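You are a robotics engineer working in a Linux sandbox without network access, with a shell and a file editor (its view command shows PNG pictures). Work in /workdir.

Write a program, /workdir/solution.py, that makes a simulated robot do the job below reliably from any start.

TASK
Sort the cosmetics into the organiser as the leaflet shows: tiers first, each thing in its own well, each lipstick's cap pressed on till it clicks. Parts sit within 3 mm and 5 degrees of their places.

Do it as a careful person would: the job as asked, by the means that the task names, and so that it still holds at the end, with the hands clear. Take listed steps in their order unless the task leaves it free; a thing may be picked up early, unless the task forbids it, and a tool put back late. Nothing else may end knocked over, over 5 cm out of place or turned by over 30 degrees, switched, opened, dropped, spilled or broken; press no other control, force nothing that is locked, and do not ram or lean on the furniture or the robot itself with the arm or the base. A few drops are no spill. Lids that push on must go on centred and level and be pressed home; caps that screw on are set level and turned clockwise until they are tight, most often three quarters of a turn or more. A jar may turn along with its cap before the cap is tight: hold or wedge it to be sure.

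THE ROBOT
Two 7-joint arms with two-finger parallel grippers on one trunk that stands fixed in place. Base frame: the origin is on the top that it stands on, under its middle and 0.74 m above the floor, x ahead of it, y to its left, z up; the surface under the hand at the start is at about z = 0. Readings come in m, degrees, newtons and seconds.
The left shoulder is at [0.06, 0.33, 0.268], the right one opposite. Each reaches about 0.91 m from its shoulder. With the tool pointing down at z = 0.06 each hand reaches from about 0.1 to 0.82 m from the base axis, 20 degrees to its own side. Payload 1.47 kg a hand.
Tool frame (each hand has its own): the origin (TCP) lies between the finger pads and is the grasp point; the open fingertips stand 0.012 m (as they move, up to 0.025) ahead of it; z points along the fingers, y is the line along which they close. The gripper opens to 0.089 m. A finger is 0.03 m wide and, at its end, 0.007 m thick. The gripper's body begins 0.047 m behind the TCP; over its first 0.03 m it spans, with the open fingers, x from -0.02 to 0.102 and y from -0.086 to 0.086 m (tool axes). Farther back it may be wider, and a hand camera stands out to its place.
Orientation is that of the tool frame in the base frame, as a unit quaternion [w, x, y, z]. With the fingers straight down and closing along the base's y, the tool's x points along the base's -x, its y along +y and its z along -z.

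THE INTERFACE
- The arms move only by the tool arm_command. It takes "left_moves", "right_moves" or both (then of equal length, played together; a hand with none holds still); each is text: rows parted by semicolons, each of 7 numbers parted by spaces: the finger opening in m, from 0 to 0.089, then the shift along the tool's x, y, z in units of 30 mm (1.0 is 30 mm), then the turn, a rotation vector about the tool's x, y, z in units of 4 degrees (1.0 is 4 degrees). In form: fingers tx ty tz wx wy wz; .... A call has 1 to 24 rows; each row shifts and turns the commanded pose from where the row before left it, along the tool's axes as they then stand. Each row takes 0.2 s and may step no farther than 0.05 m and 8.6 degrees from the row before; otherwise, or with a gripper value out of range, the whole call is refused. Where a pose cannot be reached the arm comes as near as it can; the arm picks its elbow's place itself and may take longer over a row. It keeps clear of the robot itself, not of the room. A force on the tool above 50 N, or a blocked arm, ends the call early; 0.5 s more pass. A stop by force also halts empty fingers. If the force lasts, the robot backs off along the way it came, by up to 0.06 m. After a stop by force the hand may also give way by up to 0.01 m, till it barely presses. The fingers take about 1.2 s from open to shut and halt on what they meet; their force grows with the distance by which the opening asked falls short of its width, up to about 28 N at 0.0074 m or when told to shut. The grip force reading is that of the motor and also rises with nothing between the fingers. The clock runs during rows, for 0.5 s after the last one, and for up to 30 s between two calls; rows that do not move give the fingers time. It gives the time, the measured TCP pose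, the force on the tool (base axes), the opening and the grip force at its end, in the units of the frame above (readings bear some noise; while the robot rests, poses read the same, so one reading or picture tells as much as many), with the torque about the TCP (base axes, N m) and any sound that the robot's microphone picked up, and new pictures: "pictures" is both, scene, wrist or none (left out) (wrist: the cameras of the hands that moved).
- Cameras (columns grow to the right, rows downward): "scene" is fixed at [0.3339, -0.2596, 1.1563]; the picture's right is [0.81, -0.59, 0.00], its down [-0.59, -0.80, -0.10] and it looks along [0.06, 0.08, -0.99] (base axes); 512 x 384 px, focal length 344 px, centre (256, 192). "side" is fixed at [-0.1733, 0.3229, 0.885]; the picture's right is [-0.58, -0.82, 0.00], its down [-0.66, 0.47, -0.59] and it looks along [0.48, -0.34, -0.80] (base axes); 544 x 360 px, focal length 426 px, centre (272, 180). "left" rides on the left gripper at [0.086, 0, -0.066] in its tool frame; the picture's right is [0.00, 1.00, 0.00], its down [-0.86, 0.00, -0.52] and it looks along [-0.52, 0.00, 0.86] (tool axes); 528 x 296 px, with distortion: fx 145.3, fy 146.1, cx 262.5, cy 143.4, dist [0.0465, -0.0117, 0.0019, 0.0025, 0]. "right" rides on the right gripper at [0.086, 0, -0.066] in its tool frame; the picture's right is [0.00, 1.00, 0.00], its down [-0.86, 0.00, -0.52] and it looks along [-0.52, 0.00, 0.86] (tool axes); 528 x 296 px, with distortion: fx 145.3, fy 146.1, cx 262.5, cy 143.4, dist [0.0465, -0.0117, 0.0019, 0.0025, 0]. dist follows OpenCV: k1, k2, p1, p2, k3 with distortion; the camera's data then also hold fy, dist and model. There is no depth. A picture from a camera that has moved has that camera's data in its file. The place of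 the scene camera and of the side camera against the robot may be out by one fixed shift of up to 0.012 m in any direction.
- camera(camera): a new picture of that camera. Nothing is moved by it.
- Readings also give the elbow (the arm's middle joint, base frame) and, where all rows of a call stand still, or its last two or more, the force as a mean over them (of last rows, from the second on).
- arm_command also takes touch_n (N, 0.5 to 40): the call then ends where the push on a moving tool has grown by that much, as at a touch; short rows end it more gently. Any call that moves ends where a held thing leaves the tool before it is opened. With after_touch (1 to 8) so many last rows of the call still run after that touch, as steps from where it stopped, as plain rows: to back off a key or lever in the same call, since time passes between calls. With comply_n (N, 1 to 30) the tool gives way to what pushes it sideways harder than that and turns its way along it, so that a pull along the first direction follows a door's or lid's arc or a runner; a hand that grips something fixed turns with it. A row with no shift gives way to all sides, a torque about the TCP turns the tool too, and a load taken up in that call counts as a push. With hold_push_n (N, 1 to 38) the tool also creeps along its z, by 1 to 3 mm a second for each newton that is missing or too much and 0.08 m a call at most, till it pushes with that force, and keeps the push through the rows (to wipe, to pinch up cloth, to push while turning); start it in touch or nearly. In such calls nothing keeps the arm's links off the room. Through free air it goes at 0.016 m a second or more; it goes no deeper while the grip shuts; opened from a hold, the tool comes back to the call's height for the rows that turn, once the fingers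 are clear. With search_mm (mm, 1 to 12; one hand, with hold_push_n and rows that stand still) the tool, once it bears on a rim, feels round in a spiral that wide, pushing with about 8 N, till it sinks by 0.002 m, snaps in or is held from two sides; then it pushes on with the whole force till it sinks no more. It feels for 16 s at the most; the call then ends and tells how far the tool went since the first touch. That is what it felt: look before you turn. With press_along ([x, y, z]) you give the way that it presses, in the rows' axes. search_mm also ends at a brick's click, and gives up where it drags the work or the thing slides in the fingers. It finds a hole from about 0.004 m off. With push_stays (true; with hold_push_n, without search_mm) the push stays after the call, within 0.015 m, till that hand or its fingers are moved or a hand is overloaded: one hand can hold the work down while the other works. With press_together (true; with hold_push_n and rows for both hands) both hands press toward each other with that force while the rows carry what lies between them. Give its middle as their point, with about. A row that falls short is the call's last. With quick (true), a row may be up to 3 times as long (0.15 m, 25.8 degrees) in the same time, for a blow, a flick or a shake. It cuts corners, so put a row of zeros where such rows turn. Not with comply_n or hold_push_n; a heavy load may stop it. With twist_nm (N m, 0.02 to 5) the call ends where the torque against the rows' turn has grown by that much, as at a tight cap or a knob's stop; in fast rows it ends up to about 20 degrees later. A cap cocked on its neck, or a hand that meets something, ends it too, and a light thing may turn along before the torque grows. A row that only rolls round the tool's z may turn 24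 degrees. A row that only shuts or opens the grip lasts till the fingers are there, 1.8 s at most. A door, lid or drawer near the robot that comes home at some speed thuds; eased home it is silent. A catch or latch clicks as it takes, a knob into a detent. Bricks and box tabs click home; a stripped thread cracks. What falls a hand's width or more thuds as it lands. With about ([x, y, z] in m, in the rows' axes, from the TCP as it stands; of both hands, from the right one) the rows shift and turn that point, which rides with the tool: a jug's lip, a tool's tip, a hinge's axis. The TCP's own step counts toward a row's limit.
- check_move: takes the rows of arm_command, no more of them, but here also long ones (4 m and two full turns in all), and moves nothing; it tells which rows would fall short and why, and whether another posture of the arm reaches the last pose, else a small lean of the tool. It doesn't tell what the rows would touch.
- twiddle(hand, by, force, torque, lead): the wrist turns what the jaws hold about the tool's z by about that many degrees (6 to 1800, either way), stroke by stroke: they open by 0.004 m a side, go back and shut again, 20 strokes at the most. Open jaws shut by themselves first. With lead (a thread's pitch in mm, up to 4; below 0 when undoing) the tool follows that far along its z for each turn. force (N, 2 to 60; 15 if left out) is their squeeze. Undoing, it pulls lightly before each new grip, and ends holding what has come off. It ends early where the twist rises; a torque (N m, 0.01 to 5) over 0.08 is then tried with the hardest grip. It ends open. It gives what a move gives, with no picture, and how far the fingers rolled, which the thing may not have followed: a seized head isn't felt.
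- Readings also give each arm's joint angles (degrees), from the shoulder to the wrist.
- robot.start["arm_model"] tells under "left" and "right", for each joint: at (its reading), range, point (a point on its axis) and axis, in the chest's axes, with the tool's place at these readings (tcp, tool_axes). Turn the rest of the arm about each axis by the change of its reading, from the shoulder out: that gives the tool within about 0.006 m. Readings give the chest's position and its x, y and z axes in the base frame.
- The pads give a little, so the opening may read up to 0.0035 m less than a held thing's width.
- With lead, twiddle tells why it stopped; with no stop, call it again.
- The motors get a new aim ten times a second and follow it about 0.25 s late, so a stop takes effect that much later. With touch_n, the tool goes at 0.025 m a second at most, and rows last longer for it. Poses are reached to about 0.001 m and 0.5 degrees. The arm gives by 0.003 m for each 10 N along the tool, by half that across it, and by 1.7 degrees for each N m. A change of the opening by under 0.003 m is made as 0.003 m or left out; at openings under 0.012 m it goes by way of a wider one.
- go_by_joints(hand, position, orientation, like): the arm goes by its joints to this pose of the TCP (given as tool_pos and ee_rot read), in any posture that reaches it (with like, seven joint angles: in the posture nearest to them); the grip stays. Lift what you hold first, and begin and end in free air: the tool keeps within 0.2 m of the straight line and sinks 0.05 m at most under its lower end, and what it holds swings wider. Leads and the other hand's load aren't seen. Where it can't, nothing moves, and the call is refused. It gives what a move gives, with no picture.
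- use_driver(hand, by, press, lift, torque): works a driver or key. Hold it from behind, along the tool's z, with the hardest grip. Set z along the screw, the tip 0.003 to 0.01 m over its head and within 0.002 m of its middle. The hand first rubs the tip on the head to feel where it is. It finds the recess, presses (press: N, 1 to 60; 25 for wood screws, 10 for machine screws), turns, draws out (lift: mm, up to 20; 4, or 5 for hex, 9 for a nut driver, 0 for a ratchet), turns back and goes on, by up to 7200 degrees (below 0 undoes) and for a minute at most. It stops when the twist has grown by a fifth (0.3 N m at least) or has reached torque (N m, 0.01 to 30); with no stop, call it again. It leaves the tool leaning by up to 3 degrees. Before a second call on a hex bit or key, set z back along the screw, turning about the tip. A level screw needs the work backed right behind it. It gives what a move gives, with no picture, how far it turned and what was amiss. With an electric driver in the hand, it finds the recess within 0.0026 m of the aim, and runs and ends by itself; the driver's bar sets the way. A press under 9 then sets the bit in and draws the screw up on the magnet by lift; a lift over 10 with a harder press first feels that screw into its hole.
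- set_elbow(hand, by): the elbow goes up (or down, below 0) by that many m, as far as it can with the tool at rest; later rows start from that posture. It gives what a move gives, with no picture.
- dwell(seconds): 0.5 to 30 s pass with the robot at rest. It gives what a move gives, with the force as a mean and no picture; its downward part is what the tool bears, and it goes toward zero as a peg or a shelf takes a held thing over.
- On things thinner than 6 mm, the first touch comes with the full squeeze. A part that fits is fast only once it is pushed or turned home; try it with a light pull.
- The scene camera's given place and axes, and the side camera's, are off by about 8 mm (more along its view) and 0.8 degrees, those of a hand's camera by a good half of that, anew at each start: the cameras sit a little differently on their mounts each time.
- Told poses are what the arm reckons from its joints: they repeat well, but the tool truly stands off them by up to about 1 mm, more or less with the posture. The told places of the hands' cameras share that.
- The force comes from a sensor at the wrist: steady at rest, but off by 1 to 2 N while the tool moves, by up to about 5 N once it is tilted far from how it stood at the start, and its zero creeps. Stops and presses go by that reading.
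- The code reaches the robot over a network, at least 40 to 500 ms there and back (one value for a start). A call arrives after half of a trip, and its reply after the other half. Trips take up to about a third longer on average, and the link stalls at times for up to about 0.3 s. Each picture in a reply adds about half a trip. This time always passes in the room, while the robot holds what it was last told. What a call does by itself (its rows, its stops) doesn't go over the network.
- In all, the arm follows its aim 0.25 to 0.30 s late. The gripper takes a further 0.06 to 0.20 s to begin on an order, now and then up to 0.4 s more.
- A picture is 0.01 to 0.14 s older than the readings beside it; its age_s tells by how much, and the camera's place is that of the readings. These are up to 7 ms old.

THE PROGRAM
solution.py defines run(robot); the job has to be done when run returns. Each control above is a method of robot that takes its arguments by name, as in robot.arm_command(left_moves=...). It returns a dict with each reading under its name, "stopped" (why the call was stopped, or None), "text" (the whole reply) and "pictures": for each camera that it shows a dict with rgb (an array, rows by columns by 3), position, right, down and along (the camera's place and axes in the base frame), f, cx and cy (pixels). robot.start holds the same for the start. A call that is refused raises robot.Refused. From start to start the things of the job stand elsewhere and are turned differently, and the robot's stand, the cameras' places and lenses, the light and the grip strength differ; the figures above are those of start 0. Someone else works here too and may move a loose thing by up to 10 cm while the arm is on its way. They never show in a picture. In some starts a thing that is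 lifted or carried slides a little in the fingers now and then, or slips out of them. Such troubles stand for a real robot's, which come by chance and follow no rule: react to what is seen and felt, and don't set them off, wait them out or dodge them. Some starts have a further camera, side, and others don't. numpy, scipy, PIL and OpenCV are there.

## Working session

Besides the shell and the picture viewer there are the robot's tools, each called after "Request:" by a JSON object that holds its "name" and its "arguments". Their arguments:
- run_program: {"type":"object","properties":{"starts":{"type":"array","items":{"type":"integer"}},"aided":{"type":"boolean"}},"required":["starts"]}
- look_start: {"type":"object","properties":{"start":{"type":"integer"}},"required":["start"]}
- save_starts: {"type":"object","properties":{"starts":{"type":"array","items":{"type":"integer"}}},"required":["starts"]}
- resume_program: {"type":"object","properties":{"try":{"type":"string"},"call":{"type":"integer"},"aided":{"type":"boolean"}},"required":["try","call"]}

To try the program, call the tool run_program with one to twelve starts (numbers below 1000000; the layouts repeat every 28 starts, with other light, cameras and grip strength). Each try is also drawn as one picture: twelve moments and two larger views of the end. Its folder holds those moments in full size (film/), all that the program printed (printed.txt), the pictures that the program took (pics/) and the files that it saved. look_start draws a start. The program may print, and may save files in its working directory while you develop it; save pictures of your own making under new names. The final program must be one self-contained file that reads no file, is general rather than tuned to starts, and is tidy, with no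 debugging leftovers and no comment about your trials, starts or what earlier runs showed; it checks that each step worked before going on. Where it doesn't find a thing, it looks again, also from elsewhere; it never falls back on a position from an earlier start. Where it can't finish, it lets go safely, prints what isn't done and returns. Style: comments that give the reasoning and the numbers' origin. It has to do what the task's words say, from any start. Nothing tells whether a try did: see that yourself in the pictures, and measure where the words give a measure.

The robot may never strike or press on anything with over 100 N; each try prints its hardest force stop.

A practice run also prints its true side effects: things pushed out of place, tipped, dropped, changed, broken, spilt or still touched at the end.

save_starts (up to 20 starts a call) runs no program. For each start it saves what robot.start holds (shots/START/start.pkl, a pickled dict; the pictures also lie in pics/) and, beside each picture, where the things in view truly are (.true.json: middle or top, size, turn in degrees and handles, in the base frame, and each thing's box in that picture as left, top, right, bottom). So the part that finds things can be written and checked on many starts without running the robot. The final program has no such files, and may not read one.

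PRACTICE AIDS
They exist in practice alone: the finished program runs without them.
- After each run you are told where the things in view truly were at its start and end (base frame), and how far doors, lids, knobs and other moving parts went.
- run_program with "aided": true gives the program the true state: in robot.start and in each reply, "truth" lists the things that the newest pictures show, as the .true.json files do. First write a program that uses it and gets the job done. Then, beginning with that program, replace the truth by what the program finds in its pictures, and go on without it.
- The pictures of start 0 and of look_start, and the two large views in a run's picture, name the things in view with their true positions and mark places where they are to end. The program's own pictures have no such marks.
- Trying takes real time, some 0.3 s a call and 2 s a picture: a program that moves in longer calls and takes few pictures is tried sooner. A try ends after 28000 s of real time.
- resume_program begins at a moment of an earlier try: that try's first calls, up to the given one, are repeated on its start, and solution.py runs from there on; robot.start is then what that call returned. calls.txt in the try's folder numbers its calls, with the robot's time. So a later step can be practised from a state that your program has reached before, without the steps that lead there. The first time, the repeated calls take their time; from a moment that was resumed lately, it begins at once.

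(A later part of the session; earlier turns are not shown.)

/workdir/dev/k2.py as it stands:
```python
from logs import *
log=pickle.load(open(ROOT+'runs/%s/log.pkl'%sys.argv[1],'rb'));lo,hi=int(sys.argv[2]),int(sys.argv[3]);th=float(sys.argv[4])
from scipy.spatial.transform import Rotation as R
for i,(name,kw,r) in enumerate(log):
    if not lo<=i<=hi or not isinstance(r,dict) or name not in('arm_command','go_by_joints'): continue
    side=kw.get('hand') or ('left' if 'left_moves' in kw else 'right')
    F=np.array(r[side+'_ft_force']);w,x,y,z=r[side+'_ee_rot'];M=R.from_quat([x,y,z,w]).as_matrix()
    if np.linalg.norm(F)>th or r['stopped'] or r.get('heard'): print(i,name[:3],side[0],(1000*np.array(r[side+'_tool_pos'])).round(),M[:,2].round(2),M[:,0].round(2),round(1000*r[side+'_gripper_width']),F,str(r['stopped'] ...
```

```bash
cd /workdir/dev; python3 k2.py 035_start122 1836 1852 0 | cut -c1-150; sed -n '/^183[0-9] /,/^186[0-9] /p' ../runs/035_start122/notes.txt | cut -c1-120 | head -24; ls ../runs/035_start122/pics | grep png | sort -n | awk -F_ '$1>1900 && $1<2060' | tr '\n' ' '; sed -n '/^2105 REVIEW/,$p' ../runs/035_start122/notes.txt | grep -v "travel\|elbow" | cut -c1-130 | head -50
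```

```text
1836 arm r [ 331. -150.  186.] [-0.    0.01 -1.  ] [-0.87 -0.49  0.  ] 89 [-0.5 -0.1  0.3] None 
1838 arm r [ 329. -151.  160.] [ 0. -0. -1.] [-0.86 -0.5  -0.  ] 89 [-0.7 -0.2  0.4] None 
1839 arm r [ 329. -151.  160.] [ 0. -0. -1.] [-0.86 -0.5  -0.  ] 89 [-0.5  0.1  0.4] None 
1840 arm r [ 330. -151.  187.] [ 0. -0. -1.] [-0.86 -0.5  -0.  ] 89 [-0.4 -0.1  0.3] None 
1841 arm r [ 400. -120.  185.] [-0. -0. -1.] [-0.5   0.87  0.  ] 89 [-0.4 -0.2  0.5] None 
1842 go_ r [ 400. -120.  185.] [-0.  0. -1.] [-0.5   0.87  0.  ] 89 [-0.6  0.   0.5] None 
1844 arm r [ 400. -120.  160.] [-0.  0. -1.] [-0.5   0.87  0.  ] 89 [-0.4 -0.2  0.3] None 
1845 arm r [ 400. -120.  160.] [-0.  0. -1.] [-0.5   0.87  0.  ] 89 [-0.5 -0.2  0.5] None 
1846 arm r [ 400. -120.  161.] [-0. -0. -1.] [-0.5   0.87 -0.  ] 34 [-2.  -1.4  3.3] None 
1847 arm r [ 400. -119.  198.] [ 0. -0. -1.] [-0.5   0.87 -0.  ] 33 [-0.7 -0.2  0. ] None 
1848 arm r [ 473. -138.  199.] [-0.  0. -1.] [ 0.7  -0.72 -0.  ] 33 [-0.6 -0.2  0.2] None 
1849 arm r [ 520. -156.  198.] [ 0. -0. -1.] [-0.92 -0.4  -0.  ] 33 [-0.3 -0.1  0. ] None 
1850 go_ r [ 520. -156.  198.] [ 0.  0. -1.] [-0.92 -0.4  -0.  ] 33 [-0.5 -0.3  0.5] None 
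1852 arm r [ 520. -156.  198.] [ 0. -0. -1.] [-0.92 -0.4  -0.  ] 33 [-0.3 -0.2  0.2] None 
1833 travel right [330 -150 186] 30.0 room 99.0 [.00 .00]
1839 travel right [400 -120 186] -60.0 room 99.0 [.00 .00]
1842   elbow [67.8 -12.5 -34.7 -81.3] [31.7 -10.2 -.00 -88.2] [31.1 -10.2 .60 -88.5]
1845 stock blue tray 1.26
1845 stock dark tray 1.19
1845 stock pink cap .94
1845 at home? pink lipstick .13 1.61
1845 offers []
1845 found pink lipstick 1.43 [519 -157 10.5] [.92 .40 .00] 23.3
1845 PLAN over pink lipstick right [350 -348 10.5] .00
1846 travel right [520 -157 199] 23.8 room 96.9 [.00 .00]
1850   elbow [38.9 6.0 -18.7 176] [90.6 20.3 -76.4 161] [91.4 21.4 -77.7 160]
1852 confirm pink lipstick 1.08 1.12 .84 [-.25 .14] .28
1856 confirm pink lipstick .96 .96 .87 [.10 .08] .09
1860 width pink lipstick 20.8 20.9 32.9
1908_right.png 1928_left.png 1932_left.png 1937_left.png 1944_left.png 1951_left.png 1969_right.png 1973_right.png 1976_right.png 1981_right.png 1988_right.png 1991_right.png 1995_right.png 2000_right.png 2006_right.png 2010_right.png 2019_right.png 2023_right.png 2027_right.png 2032_right.png 2036_right.png 2040_right.png 2047_right.png 2105 REVIEW 3 [.95 1.08 .84 .38 .28 .65 .46 .60 .78 .86 1.10 .78 .67 1.11 .00 .00 .07 .93 1.00 .86]
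2132 at home? kabuki .39 6.5
2132 at home? mascara .30 6.9
2132 at home? blusher .40 6.4
2132 offers []
2132 found blusher 1.28 [367 -109 96.8] [-.13 .00 .99] .00
2242 stock blue tray 1.26
2242 stock dark tray 1.18
2242 stock blusher .89
2242 at home? kabuki .31 2.45
2242 at home? mascara .09 4.4
2242 offers []
2242 HUNCH kabuki .55 [665 -345 12.0]
2279 at home? kabuki .52 3.2
2279 at home? mascara .53 5.8
2279 offers []
2279 HUNCH kabuki .55 [735 -220 12.0]
2289 at home? kabuki .50 1.89
2289 at home? mascara .62 2.29
2289 offers []
2289 HUNCH kabuki .55 [550 -155 12.0]
2311 at home? kabuki .41 6.6
2311 offers []
2311 HUNCH kabuki .55 [560 -75.0 12.0]
2338 at home? kabuki .45 3.5
2338 offers []
2338 HUNCH kabuki .55 [570 5.0 12.0]
2363 at home? kabuki .40 1.60
2363 offers []
2363 HUNCH kabuki .55 [265 550 12.0]
2401 at home? kabuki .00 .00
2401 offers []
2401 HUNCH kabuki .36 [361 -157 106]
2431 stock blusher .81
2431 at home? kabuki .42 6.1
2431 offers []
```

```bash
cd /workdir/dev; python3 k2.py 035_start122 1155 1184 0 | cut -c1-150 | tail -22; python3 k2.py 035_start122 1210 1237 0 | cut -c1-150 | tail -21;  sed -n '/^1142 PLAN/,/^1236 /p' ../runs/035_start122/notes.txt | grep -v elbow | cut -c1-120
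```

```text
1161 arm r [ 323. -163.   78.] [-0.  0. -1.] [-0.99 -0.14 -0.  ] 29 [-0.9  0.2  0.4] None 
1162 arm r [ 323. -163.   78.] [-0.  0. -1.] [-0.99 -0.14 -0.  ] 29 [-0.9  0.1  0.5] None 
1163 arm r [ 323. -163.   78.] [-0.  0. -1.] [-0.99 -0.14 -0.  ] 29 [-0.9  0.3  0.5] None 
1164 arm r [ 323. -163.   78.] [ 0. -0. -1.] [-0.99 -0.14 -0.  ] 21 [-1.  -0.1  0.2] None 
1165 arm r [ 323. -163.   78.] [ 0. -0. -1.] [-0.99 -0.14 -0.  ] 21 [-1.   0.   0.4] None 
1166 arm r [ 322. -163.  203.] [ 0. -0. -1.] [-0.99 -0.14 -0.  ] 21 [-0.7  0.1  0.2] None 
1167 arm r [ 507. -317.  202.] [ 0. -0. -1.] [-0.53  0.85 -0.  ] 21 [-1.1  0.2  0.2] None 
1168 go_ r [ 507. -318.  202.] [ 0. -0. -1.] [-0.53  0.85 -0.  ] 21 [-0.5  0.2  0.1] None 
1169 arm r [ 560. -450.  202.] [-0. -0. -1.] [ 0.  1. -0.] 21 [-0.9  0.2  0.1] None 
1171 arm r [ 560. -450.  202.] [ 0. -0. -1.] [ 0.  1. -0.] 21 [-0.8  0.1  0.2] None 
1172 arm r [ 560. -450.  202.] [ 0. -0. -1.] [ 0.  1. -0.] 21 [-0.9  0.1  0.2] None 
1173 arm r [ 560. -450.  105.] [ 0. -0. -1.] [ 0.  1. -0.] 21 [-0.7  0.   0.4] None 
1174 arm r [ 560. -450.   48.] [ 0. -0. -1.] [ 0.  1. -0.] 21 [-1.2  0.1  1. ] stopped in row 17 (right hand) 
1175 arm r [ 560. -450.  202.] [ 0. -0. -1.] [ 0.  1. -0.] 21 [-0.7  0.1  0.1] None 
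1176 arm r [ 412. -209.  202.] [ 0.  0. -1.] [-0.93  0.36  0.  ] 21 [-0.9  0.   0.2] None 
1177 arm r [ 323. -164.  201.] [-0.  0. -1.] [-0.99 -0.13 -0.  ] 21 [-0.7  0.1  0.4] None 
1179 arm r [ 324. -164.  201.] [-0.  0. -1.] [-0.99 -0.13  0.  ] 21 [-0.7  0.2  0.2] None 
1180 arm r [ 323. -163.  206.] [ 0.01  0.   -1.  ] [-0.99 -0.13 -0.01] 21 [-0.7  0.3  0.1] None 
1181 arm r [ 323. -162.  110.] [ 0.01 -0.   -1.  ] [-0.99 -0.14 -0.01] 21 [-0.7  0.1  0.3] None 
1182 arm r [ 322. -164.   89.] [-0.  0. -1.] [-0.99 -0.13  0.  ] 21 [-0.8  0.1  0.3] None 
1183 arm r [ 324. -162.   78.] [-0.  0. -1.] [-0.99 -0.14 -0.  ] 21 [-0.8 -0.1  0.4] stopped in row 11 (right hand) 
1184 arm r [ 324. -163.   78.] [-0.  0. -1.] [-0.99 -0.14 -0.  ] 29 [-0.9  0.   0.3] None 
1214 arm l [500.  31. 202.] [-0. -0. -1.] [-0.5  -0.87  0.  ] 21 [ 0.2 -0.5 -0.5] None 
1216 arm l [499.  31. 202.] [-0.  0. -1.] [-0.5  -0.86 -0.  ] 21 [ 0.3 -0.6 -0.4] None 
1217 arm l [500.  30. 203.] [-0.   -0.01 -1.  ] [-0.5  -0.87  0.01] 21 [ 0.4 -0.4 -0.6] None 
1218 arm l [500.  29. 106.] [-0.   -0.01 -1.  ] [-0.49 -0.87  0.01] 21 [ 0.3 -0.5 -0.6] None 
1219 arm l [500.  29.  48.] [-0.   -0.01 -1.  ] [-0.5  -0.87  0.01] 21 [-0.3 -0.2  0.7] stopped in row 17 (left hand): 
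1220 arm l [500.  29. 203.] [-0.   -0.01 -1.  ] [-0.5  -0.86  0.01] 21 [ 0.4 -0.5 -0.6] None 
1221 arm l [ 318. -163.  202.] [-0.01 -0.01 -1.  ] [-0.92 -0.39  0.01] 21 [ 0.4 -0.5 -0.4] None 
1223 arm l [ 318. -163.  202.] [-0.01 -0.01 -1.  ] [-0.92 -0.39  0.01] 21 [ 0.3 -0.4 -0.6] None 
1224 arm l [ 318. -164.  208.] [-0.01  0.   -1.  ] [-0.92 -0.39  0.01] 21 [ 0.4 -0.5 -0.6] None 
1225 arm l [ 319. -163.  112.] [-0.  0. -1.] [-0.92 -0.39 -0.  ] 21 [ 0.2 -0.6 -0.6] None 
1226 arm l [ 319. -164.   92.] [-0.01 -0.01 -1.  ] [-0.92 -0.39  0.01] 21 [ 0.4 -0.5 -0.6] None 
1227 arm l [ 319. -164.   78.] [ 0.  0. -1.] [-0.92 -0.39 -0.  ] 21 [-0.6  1.   3.6] None 
1228 arm l [ 319. -164.   78.] [ 0.  0. -1.] [-0.92 -0.39 -0.  ] 27 [ 0.1 -0.3 -0.4] None 
1229 arm l [ 318. -163.  197.] [ 0.  0. -1.] [-0.92 -0.39 -0.  ] 27 [ 0.2 -0.2 -0.7] None 
1230 arm l [ 318. -164.  199.] [ 0.  0. -1.] [-0.92 -0.39 -0.  ] 27 [ 0.3 -0.3 -0.6] None 
1231 arm l [ 319. -164.  200.] [ 0.  0. -1.] [-0.92 -0.4  -0.  ] 27 [ 0.2 -0.6 -0.6] None 
1233 arm l [ 319. -164.  200.] [ 0.  0. -1.] [-0.92 -0.4  -0.  ] 27 [ 0.2 -0.6 -0.6] None 
1234 arm l [ 315. -167.  199.] [ 0.  0. -1.] [-0.9  -0.43 -0.  ] 27 [ 0.2 -0.4 -0.4] None 
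1235 arm l [ 314. -167.  105.] [ 0.  0. -1.] [-0.9  -0.43 -0.  ] 27 [ 0.1 -0.5 -0.2] None 
1236 arm l [ 316. -167.   85.] [-0.   -0.01 -1.  ] [-0.9  -0.43  0.01] 27 [ 0.3 -0.3  0.4] stopped in row 7 (left hand):  
1237 arm l [ 315. -168.  200.] [-0.   -0.01 -1.  ] [-0.9  -0.43  0.01] 27 [ 0.4 -0.4 -0.5] None 
1142 PLAN over pink cap right [430 -468 10.5] .00
1143 travel right [308 -149 201] -199 room 72.9 [.00 .00]
1149 confirm pink cap .17 1.01 .77 [1.60 -18.2] 24.9
1149 TROUBLE the pink cap has shifted
1149 PLAN over pink cap right [560 -429 10.5] .00
1150 travel right [323 -163 199] 5.6 room 72.4 [.00 .00]
1156 confirm pink cap .34 .53 .58 [-.26 -.85] 1.21
1160 confirm pink cap -.01 .22 .47 [.50 -.34] .95
1164 width pink cap 21.1 20.9 29.5
1165 inhand [.05 .22] [-2.06 .00]
1165 travel right [560 -450 202] -90.0 room 68.6 [.00 .00]
1171 inhand [-.35 -.17] [-5.8 -.00]
1174 TROUBLE something is in the way of the pink cap
1175 travel right [323 -163 202] 7.8 room 69.8 [.00 .00]
1179 inhand [-.24 .07] [4.0 .00]
1183 down pink cap [.60 1.03 -4.0]
1185 PLAN over pink cap left [490 11.8 10.5] .00
1186 travel right [200 -780 350] -260 room 40.4 [.00 .00]
1193 travel left [323 -163 199] 7.8 room 17.3 [.00 .00]
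1203 confirm pink cap .19 .34 .52 [-3.3 -5.8] 15.1
1207 confirm pink cap .02 .15 .38 [.39 -.06] .19
1211 width pink cap 21.1 20.9 30.2
1212 inhand [.04 .11] [2.67 .00]
1212 travel left [500 30.1 202] 60.0 room 99.0 [.00 .00]
1216 inhand [-.15 .02] [4.0 .00]
1219 TROUBLE something is in the way of the pink cap
1220 travel left [319 -164 202] 23.1 room 99.0 [.00 .00]
1223 inhand [-.14 .29] [5.8 -.00]
1227 down pink cap [.18 -.56 -6.3]
1229 PLAN over pink cap left [490 -78.2 10.5] .00
1229 travel left [319 -164 199] 23.1 room 99.0 [.00 .00]
1233 confirm pink cap .53 .61 .65 [-3.3 -3.9] 2.54
1236 TROUBLE the hand met something over the pink cap
```

```bash
cd /workdir && ls && wc -l src/* && grep -n "def sweep" -A45 src/*.py | head -120 && grep -n "def work_on" -A60 src/*.py
```

```text
build.py
dev
pics
runs
shots
solution.py
src
src_017
src_021
src_023
src_025
src_026
src_028
src_029
src_031
src_034
start0
tmp
tools_m.py
   100 src/a_geometry.py
    64 src/b1_paints.py
   162 src/b2_shapes.py
    93 src/b3_things.py
    39 src/b4_hand.py
   397 src/c_vision.py
   231 src/d_arm.py
   370 src/e_scene.py
   401 src/f_plan.py
   670 src/g_job.py
  2527 total
src/g_job.py:103:    def sweep(self):
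src/g_job.py-104-        """Pictures of the whole table, in two rows, and closer ones of its middle."""
src/g_job.py-105-        stops = []
src/g_job.py-106-        for arm in sorted(self.arms, key=lambda arm: arm is not self.planner.working):
src/g_job.py-107-            out = arm.outward
src/g_job.py-108-            ys = (450, 250, 50) if out > 0 else (-650, -450, -250, -50)
src/g_job.py-109-            places = ([(440, y, 230, -90 * out) for y in ys]
src/g_job.py-110-                      + [(260, y, 230, 90 * out) for y in ys[::-1]]
src/g_job.py-111-                      + [(300, 100 * out, 160, -120 * out), (330, 150 * out, 160, -30 * out),
src/g_job.py-112-                         (400, 120 * out, 160, 60 * out)])
src/g_job.py-113-            stops += [(arm, tool_pose(position, yaw)) for *position, yaw in places]
src/g_job.py-114-        return self.tour(stop for stop in stops if not self.planner.failures(*stop))
src/g_job.py-115-
src/g_job.py-116-    def calibrate(self, views, bodies):
src/g_job.py-117-        for _ in range(2):
src/g_job.py-118-            self.scene.refine(views, bodies, calibrate=True)
src/g_job.py-119-            for view in views:
src/g_job.py-120-                view.refresh()
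src/g_job.py-121-        [note('mount', arm.side, (inverse(CAMERA) @ arm.mount)[:3, 3], rotation_vector(inverse(CAMERA) @ arm.mount)) for arm in self.arms]  # DEV
src/g_job.py-122-
src/g_job.py-123-    def survey(self):
src/g_job.py-124-        """Calibrates both cameras and finds everything, the big things first."""
src/g_job.py-125-        scene = self.scene
src/g_job.py-126-        self.park(self.arms[0])
src/g_job.py-127-        self.planner.working = self.arms[1]
src/g_job.py-128-        views = self.sweep()
src/g_job.py-129-        for arm in self.arms:
src/g_job.py-130-            own = [view for view in views if view.arm is arm]
src/g_job.py-131-            arm.mount, arm.doubt = rough_mount(own), 3
src/g_job.py-132-            for view in own:
src/g_job.py-133-                view.refresh()
src/g_job.py-134-            arm.tint = white_balance(own)
src/g_job.py-135-            for view in own:
src/g_job.py-136-                view.refresh()
src/g_job.py-137-        scene.find_fixed(views)
src/g_job.py-138-        if scene.base.pose is None or scene.leaflet.pose is None:
src/g_job.py-139-            views += self.sweep()
src/g_job.py-140-            scene.find_fixed(views)
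src/g_job.py-141-        if scene.base.pose is None:
src/g_job.py-142-            raise Trouble("the organiser's base isn't to be seen")
src/g_job.py-143-        self.calibrate(views, [scene.base] + scene.trays)
src/g_job.py-144-        in_trays = FINE_CELLS[scene.floor(FINE_CELLS, scene.trays) > 0]
src/g_job.py-145-        for least in (0.7, 0.6):
src/g_job.py-146-            for count, sure in ((4, 1.3), (10, 1.0), (10, 1.0)):
src/g_job.py-147-                scene.share_out(scene.standing_tiers(views, COARSE_CELLS, count), sure)
src/g_job.py-148-            scene.find_round(views, scene.cosmetics, in_trays, least, standing)
src/g_job.py:566:    def work_on(self, body, enough):
src/g_job.py-567-        """Takes one step after another with the body, whichever its state calls for."""
src/g_job.py-568-        troubles = 0
src/g_job.py-569-        for number in range(MOST_STEPS):
src/g_job.py-570-            try:
src/g_job.py-571-                self.clear_hand()
src/g_job.py-572-                if number == 0 and body.pose is None:
src/g_job.py-573-                    self.search(body)
src/g_job.py-574-                self.seek_lost()
src/g_job.py-575-                if body.pose is None or enough(body) or troubles > MOST_TROUBLES:
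src/g_job.py-576-                    return
src/g_job.py-577-                if enough == self.finished and body.upright() and not (
src/g_job.py-578-                        body.holder is self.scene.base or body.holder.done):
src/g_job.py-579-                    return
src/g_job.py-580-                self.next_step(body)
src/g_job.py-581-            except (Trouble, ValueError) as trouble:      # the latter: a fit had nothing to go on
src/g_job.py-582-                print(trouble)
src/g_job.py-583-                note('TROUBLE', trouble)  # DEV
src/g_job.py-584-                if not isinstance(trouble, Trouble): import traceback; print(traceback.format_exc())  # DEV
src/g_job.py-585-                troubles += 1
src/g_job.py-586-                if isinstance(trouble, Blocked):
src/g_job.py-587-                    return
src/g_job.py-588-                if isinstance(trouble, Lost):
src/g_job.py-589-                    self.forget(trouble.body)
src/g_job.py-590-
src/g_job.py-591-    def forget(self, body):
src/g_job.py-592-        """The base keeps its pose till it is found anew, since all goals hang on it."""
src/g_job.py-593-        body.last_place, body.moved = body.centre(), True
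src/g_job.py-594-        if body is not self.scene.base:
src/g_job.py-595-            body.pose, body.done = None, False
src/g_job.py-596-        self.ends_known.discard(body)
src/g_job.py-597-
src/g_job.py-598-    def seek_lost(self):
src/g_job.py-599-        for body in [self.scene.base] + self.scene.parts:
src/g_job.py-600-            if body.last_place is not None and (body.pose is None or body is self.scene.base):
src/g_job.py-601-                self.search(body)
src/g_job.py-602-
src/g_job.py-603-    def work_through(self, bodies, enough):
src/g_job.py-604-        """What hasn't worked gets a second turn before the next stage begins."""
src/g_job.py-605-        for body in 2 * bodies:
src/g_job.py-606-            if body.pose is None or not enough(body):
src/g_job.py-607-                self.work_on(body, enough)
src/g_job.py-608-
src/g_job.py-609-    def review(self):
src/g_job.py-610-        """A last look at the whole organiser: all that was put in must still be there.
src/g_job.py-611-
src/g_job.py-612-        An empty well rates up to 0.42 as its thing, a full one mostly over 0.6. What is doubtful
src/g_job.py-613-        is sought anew, which begins with a look at its place from all sides.
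src/g_job.py-614-        """
src/g_job.py-615-        scene = self.scene
src/g_job.py-616-        views = self.look_round(scene.base.centre(), (120, 180, 240))
src/g_job.py-617-        hidden = [cap.holder for cap in scene.caps if cap.done]
src/g_job.py-618-        gone = [body for body in scene.parts if body.done and views and body not in hidden
src/g_job.py-619-                and scene.presence(views, body, scene.judge(views, body, body.pose, 2)[1]) < 0.48]
src/g_job.py-620-        note('REVIEW', len(views), [scene.presence(views, body, scene.judge(views, body, body.pose, 2)[1]) for body in scene.parts if body.done])  # DEV
src/g_job.py-621-        for body in gone:
src/g_job.py-622-            self.forget(body)
src/g_job.py-623-        self.seek_lost()
src/g_job.py-624-
src/g_job.py-625-    def undone(self):
src/g_job.py-626-        return [body for body in self.scene.parts if not self.finished(body)]
```

```bash
cd /workdir && sed -n 1,330p src/g_job.py
```

```text
# ---------------------------------------------------------------------------------------------
# The job
# ---------------------------------------------------------------------------------------------

MOST_STEPS, MOST_TROUBLES = 20, 5      # with any one body
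MOST_ROUNDS = 3


class Job:

    def __init__(self, robot):
        self.arms = [Arm(robot, side) for side in ("right", "left")]
        self.scene = Scene([arm.shoulder for arm in self.arms])
        self.planner = Planner(self.scene, self.arms)
        self.ends_known = set()      # caps of which it is known which end is open
        self.sought = set()          # bodies that have been sought in vain

    # Getting about

    def balls(self, arm):
        if arm.held:
            return loaded_balls(arm.held, arm.grip, arm.width())
        return hand_balls(arm.opening)

    def rise(self, arm):
        if not arm.held and gap(arm.pose(), backed_off(arm.pose()))[0] > 1:
            arm.move(backed_off(arm.pose()), FEEL)
        self.climb(arm, self.planner.raised(arm.pose(), self.balls(arm), arm.held))

    def climb(self, arm, high):
        """Straight up. Where the robot is in its own way there, the hand edges aside first."""
        planner, balls = self.planner, self.balls(arm)
        if gap(arm.pose(), high)[0] > 2:
            arm.move(high, EASY)
        if gap(arm.pose(), high)[0] < 10 or arm.reaches(high):
            return
        enough = 1 if arm.held else min(planner.free_room([arm.pose()], balls), 6) - 1
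        for far, bearing in itertools.product((20, 40, 70), range(0, 360, 45)):
            step = shift(*far * turn(z=bearing)[:3, 0])
            corners = step @ arm.pose(), step @ high
            way = arm.line(arm.pose(), corners[0], EASY) + arm.line(*corners, EASY)
            if planner.free_room(way, balls, arm.held) > enough and arm.reaches(*corners):
                note('ASIDE', arm.pose()[:3, 3], step[:3, 3], high[:3, 3])  # DEV
                arm.follow(way)
                return

    def travel(self, arm, goal):
        """Up and across to where the hand is high over the goal; the other arm makes way first."""
        planner, balls = self.planner, self.balls(arm)
        if arm is not planner.working:
            self.park(planner.working)
            planner.working = arm
        planner.tried += [(arm, goal)] * 3       # it stays listed if the arm doesn't get there
        start, *path = planner.route(arm, goal, balls)
        self.climb(arm, start)
        arm.mend_posture(25)
        stopped = arm.swing(path)
        if np.greater(gap(arm.pose(), path[-1]), (10, 5)).any():
            note('SHORT', gap(arm.pose(), path[-1]), arm.joints(), stopped or '')  # DEV
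            raise Trouble("the %s arm didn't get there: %s" % (arm.side, stopped))
        if not arm.reaches(goal):
            arm.mend_posture(0)
            if not arm.reaches(goal):
                raise Trouble("the %s arm can't come down there" % arm.side)
        del planner.tried[-3:]
        above = planner.raised(goal, balls, arm.held)
        if gap(arm.pose(), above)[0] > 3:
            arm.move(above, EASY)

    def come_down(self, arm, tool):
        """From over the pose to it, gently. Tells whether the way was free."""
        arm.move(self.planner.raised(tool, self.balls(arm), arm.held), EASY)
        return not arm.feel(tool) or gap(arm.pose(), tool)[0] < 4.5

    def park(self, arm):
        """Out to the side, and with the elbow too away from the other arm's work."""
        self.travel(arm, tool_pose((200, 780 * arm.outward, 350), -100 * arm.outward))
        arm.change_posture(PARKED)

    # Looking

    def look_from(self, arm, tool):
        arm.fingers(WIDEST)
        self.travel(arm, tool)
        if gap(arm.pose(), tool)[0] > 5:
            arm.feel(tool)
        return arm.look()

    def tour(self, stops):
        """Pictures from these arms and tool poses, as far as they can be had."""
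        views = []
        for stop in stops:
            try:
                views.append(self.look_from(*stop))
            except Trouble as trouble:
                print("one view is left out:", trouble)
        return views

    def look_round(self, point, bearings):
        vantages = (self.planner.vantage(point, bearing, 58, (290, 350)) for bearing in bearings)
        return self.tour(filter(None, vantages))

    def sweep(self):
        """Pictures of the whole table, in two rows, and closer ones of its middle."""
        stops = []
        for arm in sorted(self.arms, key=lambda arm: arm is not self.planner.working):
            out = arm.outward
            ys = (450, 250, 50) if out > 0 else (-650, -450, -250, -50)
            places = ([(440, y, 230, -90 * out) for y in ys]
                      + [(260, y, 230, 90 * out) for y in ys[::-1]]
                      + [(300, 100 * out, 160, -120 * out), (330, 150 * out, 160, -30 * out),
                         (400, 120 * out, 160, 60 * out)])
            stops += [(arm, tool_pose(position, yaw)) for *position, yaw in places]
        return self.tour(stop for stop in stops if not self.planner.failures(*stop))

    def calibrate(self, views, bodies):
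        for _ in range(2):
            self.scene.refine(views, bodies, calibrate=True)
            for view in views:
                view.refresh()
        [note('mount', arm.side, (inverse(CAMERA) @ arm.mount)[:3, 3], rotation_vector(inverse(CAMERA) @ arm.mount)) for arm in self.arms]  # DEV

    def survey(self):
        """Calibrates both cameras and finds everything, the big things first."""
        scene = self.scene
        self.park(self.arms[0])
        self.planner.working = self.arms[1]
        views = self.sweep()
        for arm in self.arms:
            own = [view for view in views if view.arm is arm]
            arm.mount, arm.doubt = rough_mount(own), 3
            for view in own:
                view.refresh()
            arm.tint = white_balance(own)
            for view in own:
                view.refresh()
        scene.find_fixed(views)
        if scene.base.pose is None or scene.leaflet.pose is None:
            views += self.sweep()
            scene.find_fixed(views)
        if scene.base.pose is None:
            raise Trouble("the organiser's base isn't to be seen")
        self.calibrate(views, [scene.base] + scene.trays)
        in_trays = FINE_CELLS[scene.floor(FINE_CELLS, scene.trays) > 0]
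        for least in (0.7, 0.6):
            for count, sure in ((4, 1.3), (10, 1.0), (10, 1.0)):
                scene.share_out(scene.standing_tiers(views, COARSE_CELLS, count), sure)
            scene.find_round(views, scene.cosmetics, in_trays, least, standing)
            self.calibrate(views, [scene.base] + scene.trays + scene.parts)
        scene.note_clutter(views)
        scene.find_round(views, scene.caps, FINE_CELLS, 0.9, lying)
        scene.refine(views, scene.caps)
        scene.face_labels()
        scene.note_clutter(views)
        scene.first_views = views

    def take_stock(self, views, middle, radius):
        """Checks the loose things within a circle, and seeks there for those that are missing."""
        scene = self.scene
        if not views:
            return

        def near(points):
            return np.linalg.norm((points - middle)[..., :2], axis=-1) < radius

        for body in [scene.base] * (not scene.loaded(scene.base)) + scene.trays:
            if body.pose is not None and near(body.centre()) and not scene.recheck(views, body):
                place, body.pose = body.pose, None
                scene.find_fixed(views)
                note('FIXED MOVED', body.name, place[:3, 3], body.pose is not None and body.pose[:3, 3])  # DEV
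                if body.pose is None:
                    body.pose = place
        for body in scene.parts:
            if body.pose is not None and not body.done and near(body.centre()):
                if not scene.recheck(views, body):
                    self.forget(body)
        missing = [body for body in scene.parts if body.pose is None]
        for body in missing:
            if body.shape.round and body.holder.done or scene.loaded(body):
                pose = scene.judge(views, body, body.home(), 2)[1]
                note('at home?', body.name, scene.presence(views, body, pose), gap(pose, body.home())[0])  # DEV
                if scene.presence(views, body, pose) > 0.52 and gap(pose, body.home())[0] < 3:
                    body.pose, body.done = pose, True
        scene.find_moved_tiers(views, COARSE_CELLS[near(COARSE_CELLS)])
        scene.find_round(views, scene.cosmetics + scene.caps, FINE_CELLS[near(FINE_CELLS)], 0.85)
        found = [body for body in missing if body.pose is not None]
        if found:
            scene.refine(views, found)

    def search_round(self, point, radius):
        middle = point * [1, 1, 0]
        self.take_stock(self.look_round(middle, range(0, 360, 72)), middle, radius)

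    def search(self, body):
        """Looks from all sides at where the body was, then at the whole table, and last closely
        at the places that looked most like it or that have changed since the first pictures."""
        if body in self.sought:
            return
        place, body.last_place, body.hunches, visited = body.last_place, None, [], []
        if place is not None:
            self.search_round(place, 180)
        if body.pose is None:
            views = self.sweep()
            self.take_stock(views, np.zeros(3), np.inf)
            body.hunches += [(0.55, point) for point in self.scene.newly_covered(views, FINE_CELLS)]
        for _, point in best_first(body.hunches):
            if body.pose is None and len(visited) < 8 and all(
                    np.linalg.norm(point - other) > 80 for other in visited):
                note('HUNCH', body.name, _, point)  # DEV
                visited.append(point)
                self.search_round(point, 100 + body.shape.half[0])
        if body.pose is None:
            print("the %s isn't to be seen" % body.name)
            self.sought.add(body)

    def confirm(self, view, body, span, held=None):
        """Corrects the pose of a body at rest from a new picture, if that shows enough of it.

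        What the hand holds is fitted along with it, so that the camera's own error drops out.
        """
        scene = self.scene
        seen, freedoms = sightings([view], body, body.pose, scene.known()), {}
        before = body.pose  # DEV
        merit = stayed = there = 0  # DEV
        if seen and len(seen[0].points) >= (15 if body.shape.round else 70):
            stayed = likeness(seen, body.pose[None]).sum()
            merit, pose = scene.judge([view], body, body.pose, span)
            there = scene.presence([view], body, pose)  # DEV
            if not scene.stands([view], body, pose):
                note('confirm', body.name, stayed, merit, there)  # DEV
                raise Lost("the %s isn't where it was" % body.name, body)
            if body.doubt > 1.5 or merit > stayed + 0.3:
                body.pose, body.doubt = pose, 3.0
                seen = sightings([view], body, body.pose, scene.known())
            freedoms[body] = on_table(body, body.pose, body.doubt)
            body.doubt = min(body.doubt, 1.0)
        if held:
            slack = 0.4 if held.shape.round else 2.0       # a tier's weight works on the pads
            freedoms[held] = self.pads(view.arm), np.array([0.7, 0.1, slack, 0.1, slack, 0.1])
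            grip = view.arm.grip  # DEV
        seen = [sighting for free in freedoms
                for sighting in sightings([view], free, free.pose, scene.known())]
        if seen:
            adjust(seen, freedoms)
        if held:
            view.arm.grip = inverse(view.arm.pose()) @ held.pose
            note(' held', held.name, likeness([s for s in seen if s.body is held], held.pose[None]).sum(), (view.arm.grip - grip)[:3, 3], gap(grip, view.arm.grip)[1])  # DEV
        note('confirm', body.name, stayed, merit, there, (body.pose - before)[:2, 3], gap(before, body.pose)[1])  # DEV

    @staticmethod
    def pads(arm):
        return arm.pose() @ shift(z=fingertip(arm.width()) - 10)

    def check_neighbours(self, view, point, ignored):
        """Whatever has been moved near here may be in the hand's way now."""
        scene = self.scene
        for body in scene.parts:
            if (body.pose is not None and not body.done and body is not ignored
                    and np.linalg.norm((body.centre() - point)[:2]) < 130 + body.shape.half[0]):
                seen = sightings([view], body, body.pose, scene.known())
                if seen and seen[0].pixel_counts.sum() > 120:
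                    merit = scene.judge([view], body, body.pose, 3)[0]
                    note(' nb', body.name, merit, seen[0].pixel_counts.sum())  # DEV
                    if merit < 0.15:
                        raise Lost("the %s isn't where it was" % body.name, body)

    def find_mouth(self, body):
        """Looks low at both ends of a lying cap; the open one is mostly the darker."""
        shades = []
        for z, outward in ((0, -1), (body.shape.height, 1)):
            vantage = self.planner.vantage(transform(body.pose, np.array([0, 0, z])), heading(
                outward * body.pose[:3, 2]), 38, (150, 190, 240, 300), body)
            if vantage is None:
                shades.append(-0.9)      # halfway between an open and a closed end
                continue
            view = self.look_from(*vantage)
            self.confirm(view, body, 5)
            up = body.pose[2, :3]
            end = body.shape.ring(2.5, z, 12)[0] + 2.5 * up
            side = 10.5 * up + np.outer(np.linspace(8, 34, 12), [0, 0, 1])
            end, side = (view.light(transform(body.pose, points)) for points in (end, side))
            shades.append(end - side)
        note('MOUTH', body.name, *shades)  # DEV
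        if shades[0] > shades[1]:
            body.pose = body.pose @ upside_down(body.shape)

    def check_way_up(self, view, body):
        """Which end of a standing cap is up: its top is lit as the table is, its bore is not."""
        foot = shift(*body.centre()[:2], body.centre()[2] - body.shape.height / 2)
        top, table = (view.light(transform(foot, body.shape.ring(radius, z, 24)[0]))
                      for radius, z in ((3, body.shape.height), (34, 0)))
        paint, wood = (np.log(np.add(PAINTS[name][:3], BLACK_LEVEL)).mean()
                       for name in (body.shape.paints[-1], "wood"))
        note('WAY UP', body.name, top - table - paint + wood)  # DEV
        mouth_up = top - table < paint - wood - 0.6       # a bore has half the light, or less
        body.pose = foot @ upside_down(body.shape) if mouth_up else foot

    # Handling

    def pick(self, arm, body, hold):
        planned, planner = body.pose, self.planner
        planner.tried.append((arm, planned @ hold.tool))
        arm.fingers(planner.opening(planned @ hold.tool, body, hold))
        self.travel(arm, planned @ hold.tool)
        view = arm.look()
        self.confirm(view, body, 7)
        self.check_neighbours(view, body.centre(), body)
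        if np.linalg.norm(body.centre() - body.centre(planned)) > 5:
            raise Trouble("the %s has shifted" % body.name)
        if not self.come_down(arm, backed_off(body.pose @ hold.tool)):
            raise Lost("the hand met something over the %s" % body.name, body)
        self.confirm(arm.look(), body, 3)
        arm.align(body.pose @ hold.tool)
        opening = arm.opening
        arm.fingers(0)
        note('width', body.name, arm.width(), hold.width, opening)  # DEV
        if not -7 < arm.width() - hold.width < 2.5:
            arm.fingers(opening)
            raise Lost("the fingers didn't close on the %s" % body.name, body)
        # The pads have centred and squared it; what it is out by along them stays.
        off = inverse(arm.pose()) @ body.pose @ hold.tool
        off = shift(off[0, 3], 0, off[2, 3]) @ turn(y=rotation_vector(off)[1])
        arm.grip = off @ inverse(hold.tool)
        arm.held, arm.held_width, arm.taken_from = body, arm.width(), body.pose
        planner.tried.pop()
        self.check_grip(arm, arm.look())

    def check_grip(self, arm, view):
        """A thing may slide along the pads or swing between them; the picture tells how far."""
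        body, pads = arm.held, self.pads(arm)
```

```bash
cd /workdir && sed -n 330,670p src/g_job.py
```

```text
        body, pads = arm.held, self.pads(arm)
        before = body.pose  # DEV
        seen = sightings([view], body, body.pose, self.scene.known())
        # Too little shows of a round thing between the fingers to tell a swing from a slide.
        slide, swing, margin = (4, 0, 0.2) if body.shape.round else (12, 12, 0.04)
        slid = settle(seen, body.pose, (pads, np.array([0, 0, slide, 0, swing, 0])))
        merits = likeness(seen, np.array([body.pose, slid])).sum(0)
        note('inhand', merits, *[np.r_[(d := inverse(pads) @ p @ inverse(before) @ pads)[:3, 3], rotation_vector(d)][[2, 4]] for p in (slid,)])  # DEV
        if merits[1] > merits[0] + margin:
            body.pose = slid
            arm.grip = inverse(arm.pose()) @ body.pose

    def release(self, arm, hold, under=None):
        body, arm.held = arm.held, None
        arm.fingers(self.planner.opening(arm.pose(), body, hold, under))
        self.rise(arm)

    def set_down(self, arm, hold, goal):
        """Onto the table, by touch."""
        body = arm.held
        self.travel(arm, goal @ inverse(arm.grip))
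        self.check_grip(arm, arm.look())
        tool = goal @ inverse(arm.grip)
        if not self.come_down(arm, shift(z=8) @ tool) and (body.pose - goal)[2, 3] > 15:
            self.scene.clutter = np.r_[self.scene.clutter, [goal[:3, 3]]]
            raise Trouble("something is in the way of the %s" % body.name)
        arm.feel(shift(z=-8) @ tool, CREEP)
        note('down', body.name, (body.pose - goal)[:3, 3])  # DEV
        body.pose, body.doubt = goal, 3.0
        self.release(arm, hold)

    def insert(self, arm, hold, goal):
        """Into its holder: lined up by sight just over the rim, then lowered by touch."""
        body, holder = arm.held, arm.held.holder
        seat = inverse(holder.pose) @ goal
        depth = holder.shape.height - seat[2, 3]
        rim = SLEEVE_TOP - CAP_SEAT if body in self.scene.caps else depth

        def tool(height):
            return shift(z=height) @ holder.pose @ seat @ inverse(arm.grip)

        def left_to_go():
            foot = body.shape.ring(body.shape.rows[1, 0], 0, 12)[0]
            return transform(inverse(holder.pose @ seat) @ body.pose, foot)[:, 2].max()

        def look(span):
            view = arm.look()
            self.check_grip(arm, view)
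            self.confirm(view, holder, span, body)

        def stuck():
            """Whether it is short of its seat, and hasn't just slid down in the fingers."""
            if left_to_go() > depth / 3 and not body.shape.round:
                look(2)
            return left_to_go() > depth / 3

        self.planner.tried.append((arm, tool(0)))
        self.travel(arm, tool(0))
        look(4)
        if not self.come_down(arm, tool(depth + 8)):
            look(2)
            if left_to_go() > depth + 16:
                raise Trouble("something is in the way of the %s" % body.name)
            arm.lift(8)
        for _ in range(3):
            look(2)
            arm.align(tool(depth + 4))
            arm.feel(tool(-5), CREEP)
            note('insert', body.name, (body.pose - holder.pose @ seat)[:3, 3], left_to_go())  # DEV
            if stuck():                       # it may only have grazed the rim
                arm.push_down(8, 8)
                note('PUSH', (body.pose - holder.pose @ seat)[:3, 3], left_to_go())  # DEV
                if left_to_go() > rim - 4:
                    arm.push_down(6, 8, search_mm=5)
                elif stuck():
                    arm.push_down(20, 8)
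                note('SEARCH', (body.pose - holder.pose @ seat)[:3, 3], left_to_go(), str(arm.reply['stopped'])[30:60])  # DEV
            # What is 6 deep in a well finds the rest of the way by itself.
            if holder in self.scene.tiers and left_to_go() < depth - 6 or not stuck():
                body.pose, body.doubt = holder.pose @ seat, 0.7
                self.release(arm, hold, holder)
                self.planner.tried.pop()
                return
            # A tier that has dipped at one end has caught on the rim at the other. Its slot is
            # 1.6 longer than it is, so a step of half that toward the low end is safe.
            slope = (inverse(holder.pose @ seat) @ body.pose)[2, 0]
            if not body.shape.round and abs(slope) > 0.015:
                seat = seat @ shift(x=-0.8 * np.sign(slope))
            arm.lift(depth + 12 - left_to_go())
        raise Trouble("the %s doesn't go into its place" % body.name)

    def press_home(self, body):
        """The shut fingertips press on the cap's top, harder each time, till it clicks."""
        top = body.shape.height
        holds = [Hold(body, tool_pose((0, 0, top), yaw, lean), abs(lean) / 3)
                 for lean in (0, -10, 10) for yaw in range(0, 360, 15)]
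        plan = self.planner.choose(body, holds, [(body.pose, 0)], under=body.holder,
                                   in_hand=True)[0]
        if plan is None:
            raise Blocked("the fingers can't get at the %s" % body.name)
        arm, hold, _ = plan
        arm.fingers(30)
        self.travel(arm, body.pose @ hold.tool)
        self.confirm(arm.look(), body, 3)
        tool = body.pose @ hold.tool @ shift(z=fingertip(hold.width) - fingertip(0))
        arm.fingers(0)
        arm.clicks = 0
        self.come_down(arm, shift(z=10) @ tool)
        arm.feel(shift(z=-4) @ tool, CREEP)
        for force in (14, 22, 30, 37):
            if not arm.clicks:
                arm.push_down(6, force)
                note('press', force, (arm.pose() - tool)[:3, 3])  # DEV
        self.rise(arm)
        body.clicked = arm.clicks > 0
        if not body.clicked:
            raise Trouble("the %s hasn't clicked" % body.name)

    def clear_hand(self):
        """After any trouble: the hand comes up, and what it holds goes back, or to a free spot."""
        arm = self.planner.working
        self.rise(arm)
        if arm.held:
            body = arm.held
            hold = Hold(body, inverse(arm.grip) @ shift(z=fingertip(arm.width())))
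            rest = grounded(body.shape, arm.taken_from)
            goals = [(arm.taken_from, 0)] + self.planner.resting_poses(body, rest)
            plan = self.planner.choose(body, [hold], goals, [arm], in_hand=True)[0]
            if plan:
                self.set_down(arm, hold, plan[2])
            else:
                arm.feel(shift(z=-200) @ arm.pose())
                self.release(arm, hold)
                raise Lost("the %s was put down where it was" % body.name, body)

    def make_room(self, body):
        """Takes out one of the things that hem the body in, the tallest first, till later."""
        for other in sorted(self.planner.hindrances(body), key=Body.top, reverse=True):
            plan = self.planner.relay(other)
            if plan:
                other.done = False
                self.shift_over(other, plan)
                return
        raise Blocked("the fingers can't get at the %s" % body.name)

    def draw_clear(self, body):
        plan = self.planner.drawing(body)
        if plan is None:
            self.make_room(body)
            return
        arm, tool, stroke, move = plan
        note('PLAN draw', body.name, arm.side, tool[:3, 3], stroke[:3, 3])  # DEV
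        grip = inverse(body.pose) @ tool
        arm.fingers(30)
        self.travel(arm, tool)
        self.confirm(arm.look(), body, 7)
        arm.fingers(0)
        if not self.come_down(arm, shift(z=8) @ body.pose @ grip):
            raise Lost("the hand met something over the %s" % body.name, body)
        if arm.feel(shift(z=-8) @ body.pose @ grip, CREEP):
            note('touch', (arm.pose() - body.pose @ grip)[:3, 3])  # DEV
            arm.move(stroke @ arm.pose(), CREEP, hold_push_n=7)
        self.rise(arm)
        arm.fingers(WIDEST)
        body.pose, body.doubt = move @ body.pose, 4.0
        self.confirm(arm.look(), body, min(np.linalg.norm(move[:3, 3]), 19) + 2)

    def shift_over(self, body, plan):
        if plan is None:
            self.draw_clear(body)
            return
        arm, hold, goal = plan
        note('PLAN over', body.name, arm.side, goal[:3, 3], goal[2, 2])  # DEV
        self.pick(arm, body, hold)
        topples = not body.shape.round and not body.upright()
        self.set_down(arm, hold, goal)
        if topples:
            self.forget(body)
        elif body in self.scene.caps and body.upright():
            self.look_at_top(body)
        else:
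            self.confirm(arm.look(), body, 5)

    def look_at_top(self, body):
        bearing = self.planner.camera_bearing()
        vantage = self.planner.vantage(body.centre(), bearing, 66, (220, 280), body)
        if vantage is None:
            raise Trouble("the top of the %s can't be seen" % body.name)
        view = self.look_from(*vantage)
        ways = [body.pose, body.pose @ upside_down(body.shape)]
        body.pose = best_first(self.scene.judge([view], body, pose, 5) for pose in ways)[0][1]
        self.confirm(view, body, 2)
        self.check_way_up(view, body)
        self.ends_known.add(body)

    def put_home(self, body):
        plan = self.planner.homeward(body)[0]
        if plan is None:        # no one arm and hold suit both places, so it goes by way of a third
            self.shift_over(body, self.planner.relay(body))
            return
        arm, hold, goal = plan
        note('PLAN home', body.name, arm.side, hold.tool[:3, 3], hold.tool[2, 2], tool_yaw(inverse(body.home()) @ goal @ hold.tool), heading((inverse(body.home()) @ goal)[:3, 0]))  # DEV
        self.pick(arm, body, hold)
        arm.clicks = 0
        self.insert(arm, hold, goal)
        body.clicked = arm.clicks > 0          # an easy cap may click as it is put on
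        view = arm.look()
        if body not in self.scene.caps:        # a cap hides its lipstick
            self.confirm(view, body.holder, 2)
        self.confirm(view, body, 6)
        note('HOME', body.name, (body.pose - body.home())[:3, 3])  # DEV
        if np.linalg.norm((body.pose - body.home())[:3, 3]) > 3:
            raise Lost("the %s doesn't sit in its place" % body.name, body)
        body.done = True

    def next_step(self, body):
        if body.done:
            self.press_home(body)
        elif body in self.scene.caps and body not in self.ends_known:
            if abs(body.pose[2, 2]) > 0.9:
                self.look_at_top(body)
            else:
                self.find_mouth(body)
                self.ends_known.add(body)
        elif body.upright():
            self.put_home(body)
        else:
            plan = self.planner.righting if body.shape.round else self.planner.rolling
            self.shift_over(body, plan(body))

    def ready(self, body):
        return body.upright() and (body.done or body in self.ends_known)

    def finished(self, body):
        return body.done and (body.clicked or body not in self.scene.caps)

    def work_on(self, body, enough):
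        """Takes one step after another with the body, whichever its state calls for."""
        troubles = 0
        for number in range(MOST_STEPS):
            try:
                self.clear_hand()
                if number == 0 and body.pose is None:
                    self.search(body)
                self.seek_lost()
                if body.pose is None or enough(body) or troubles > MOST_TROUBLES:
                    return
                if enough == self.finished and body.upright() and not (
                        body.holder is self.scene.base or body.holder.done):
                    return
                self.next_step(body)
            except (Trouble, ValueError) as trouble:      # the latter: a fit had nothing to go on
                print(trouble)
                note('TROUBLE', trouble)  # DEV
                if not isinstance(trouble, Trouble): import traceback; print(traceback.format_exc())  # DEV
                troubles += 1
                if isinstance(trouble, Blocked):
                    return
                if isinstance(trouble, Lost):
                    self.forget(trouble.body)

    def forget(self, body):
        """The base keeps its pose till it is found anew, since all goals hang on it."""
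        body.last_place, body.moved = body.centre(), True
        if body is not self.scene.base:
            body.pose, body.done = None, False
        self.ends_known.discard(body)

    def seek_lost(self):
        for body in [self.scene.base] + self.scene.parts:
            if body.last_place is not None and (body.pose is None or body is self.scene.base):
                self.search(body)

    def work_through(self, bodies, enough):
        """What hasn't worked gets a second turn before the next stage begins."""
        for body in 2 * bodies:
            if body.pose is None or not enough(body):
                self.work_on(body, enough)

    def review(self):
        """A last look at the whole organiser: all that was put in must still be there.

        An empty well rates up to 0.42 as its thing, a full one mostly over 0.6. What is doubtful
        is sought anew, which begins with a look at its place from all sides.
        """
        scene = self.scene
        views = self.look_round(scene.base.centre(), (120, 180, 240))
        hidden = [cap.holder for cap in scene.caps if cap.done]
        gone = [body for body in scene.parts if body.done and views and body not in hidden
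                and scene.presence(views, body, scene.judge(views, body, body.pose, 2)[1]) < 0.48]
        note('REVIEW', len(views), [scene.presence(views, body, scene.judge(views, body, body.pose, 2)[1]) for body in scene.parts if body.done])  # DEV
        for body in gone:
            self.forget(body)
        self.seek_lost()

    def undone(self):
        return [body for body in self.scene.parts if not self.finished(body)]

    def sort(self):
        """A round that leaves something undone is followed by another, if it has made headway."""
        scene = self.scene
        self.survey()
        rows = [[body for body in scene.cosmetics if body.holder is holder]
                for holder in reversed(scene.tiers)]
        for _ in range(MOST_ROUNDS):
            undone, self.sought = self.undone(), set()
            self.work_through(scene.tiers, self.finished)
            # The caps lie behind the organiser, where its tall back row would be in the way.
            self.work_through(scene.caps, self.ready)
            for row in rows:
                self.work_through(row, self.finished)
            # With the trays empty, what was hidden or hemmed in among the others is laid bare.
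            self.sought = set()
            self.work_through(scene.cosmetics, self.finished)
            # What has made room for a fallen cap goes back after it.
            self.work_through(scene.caps + scene.cosmetics, self.finished)
            self.review()
            if self.undone() in ([], undone):
                break

    def finish(self):
        """Puts down whatever is still held, and takes the hand out of the way."""
        for _ in range(3):
            try:
                self.clear_hand()
                self.park(self.planner.working)
                return
            except (Trouble, ValueError) as trouble:
                print(trouble)


def run(robot):
    job = Job(robot)
    try:
        job.sort()
    except (Trouble, ValueError) as trouble:
        print(trouble)
        if not isinstance(trouble, Trouble): import traceback; print(traceback.format_exc())  # DEV
    job.finish()
    undone = [body.name for body in job.undone()]
    print("not done: " + ", ".join(undone) if undone else "all is in its place")
```

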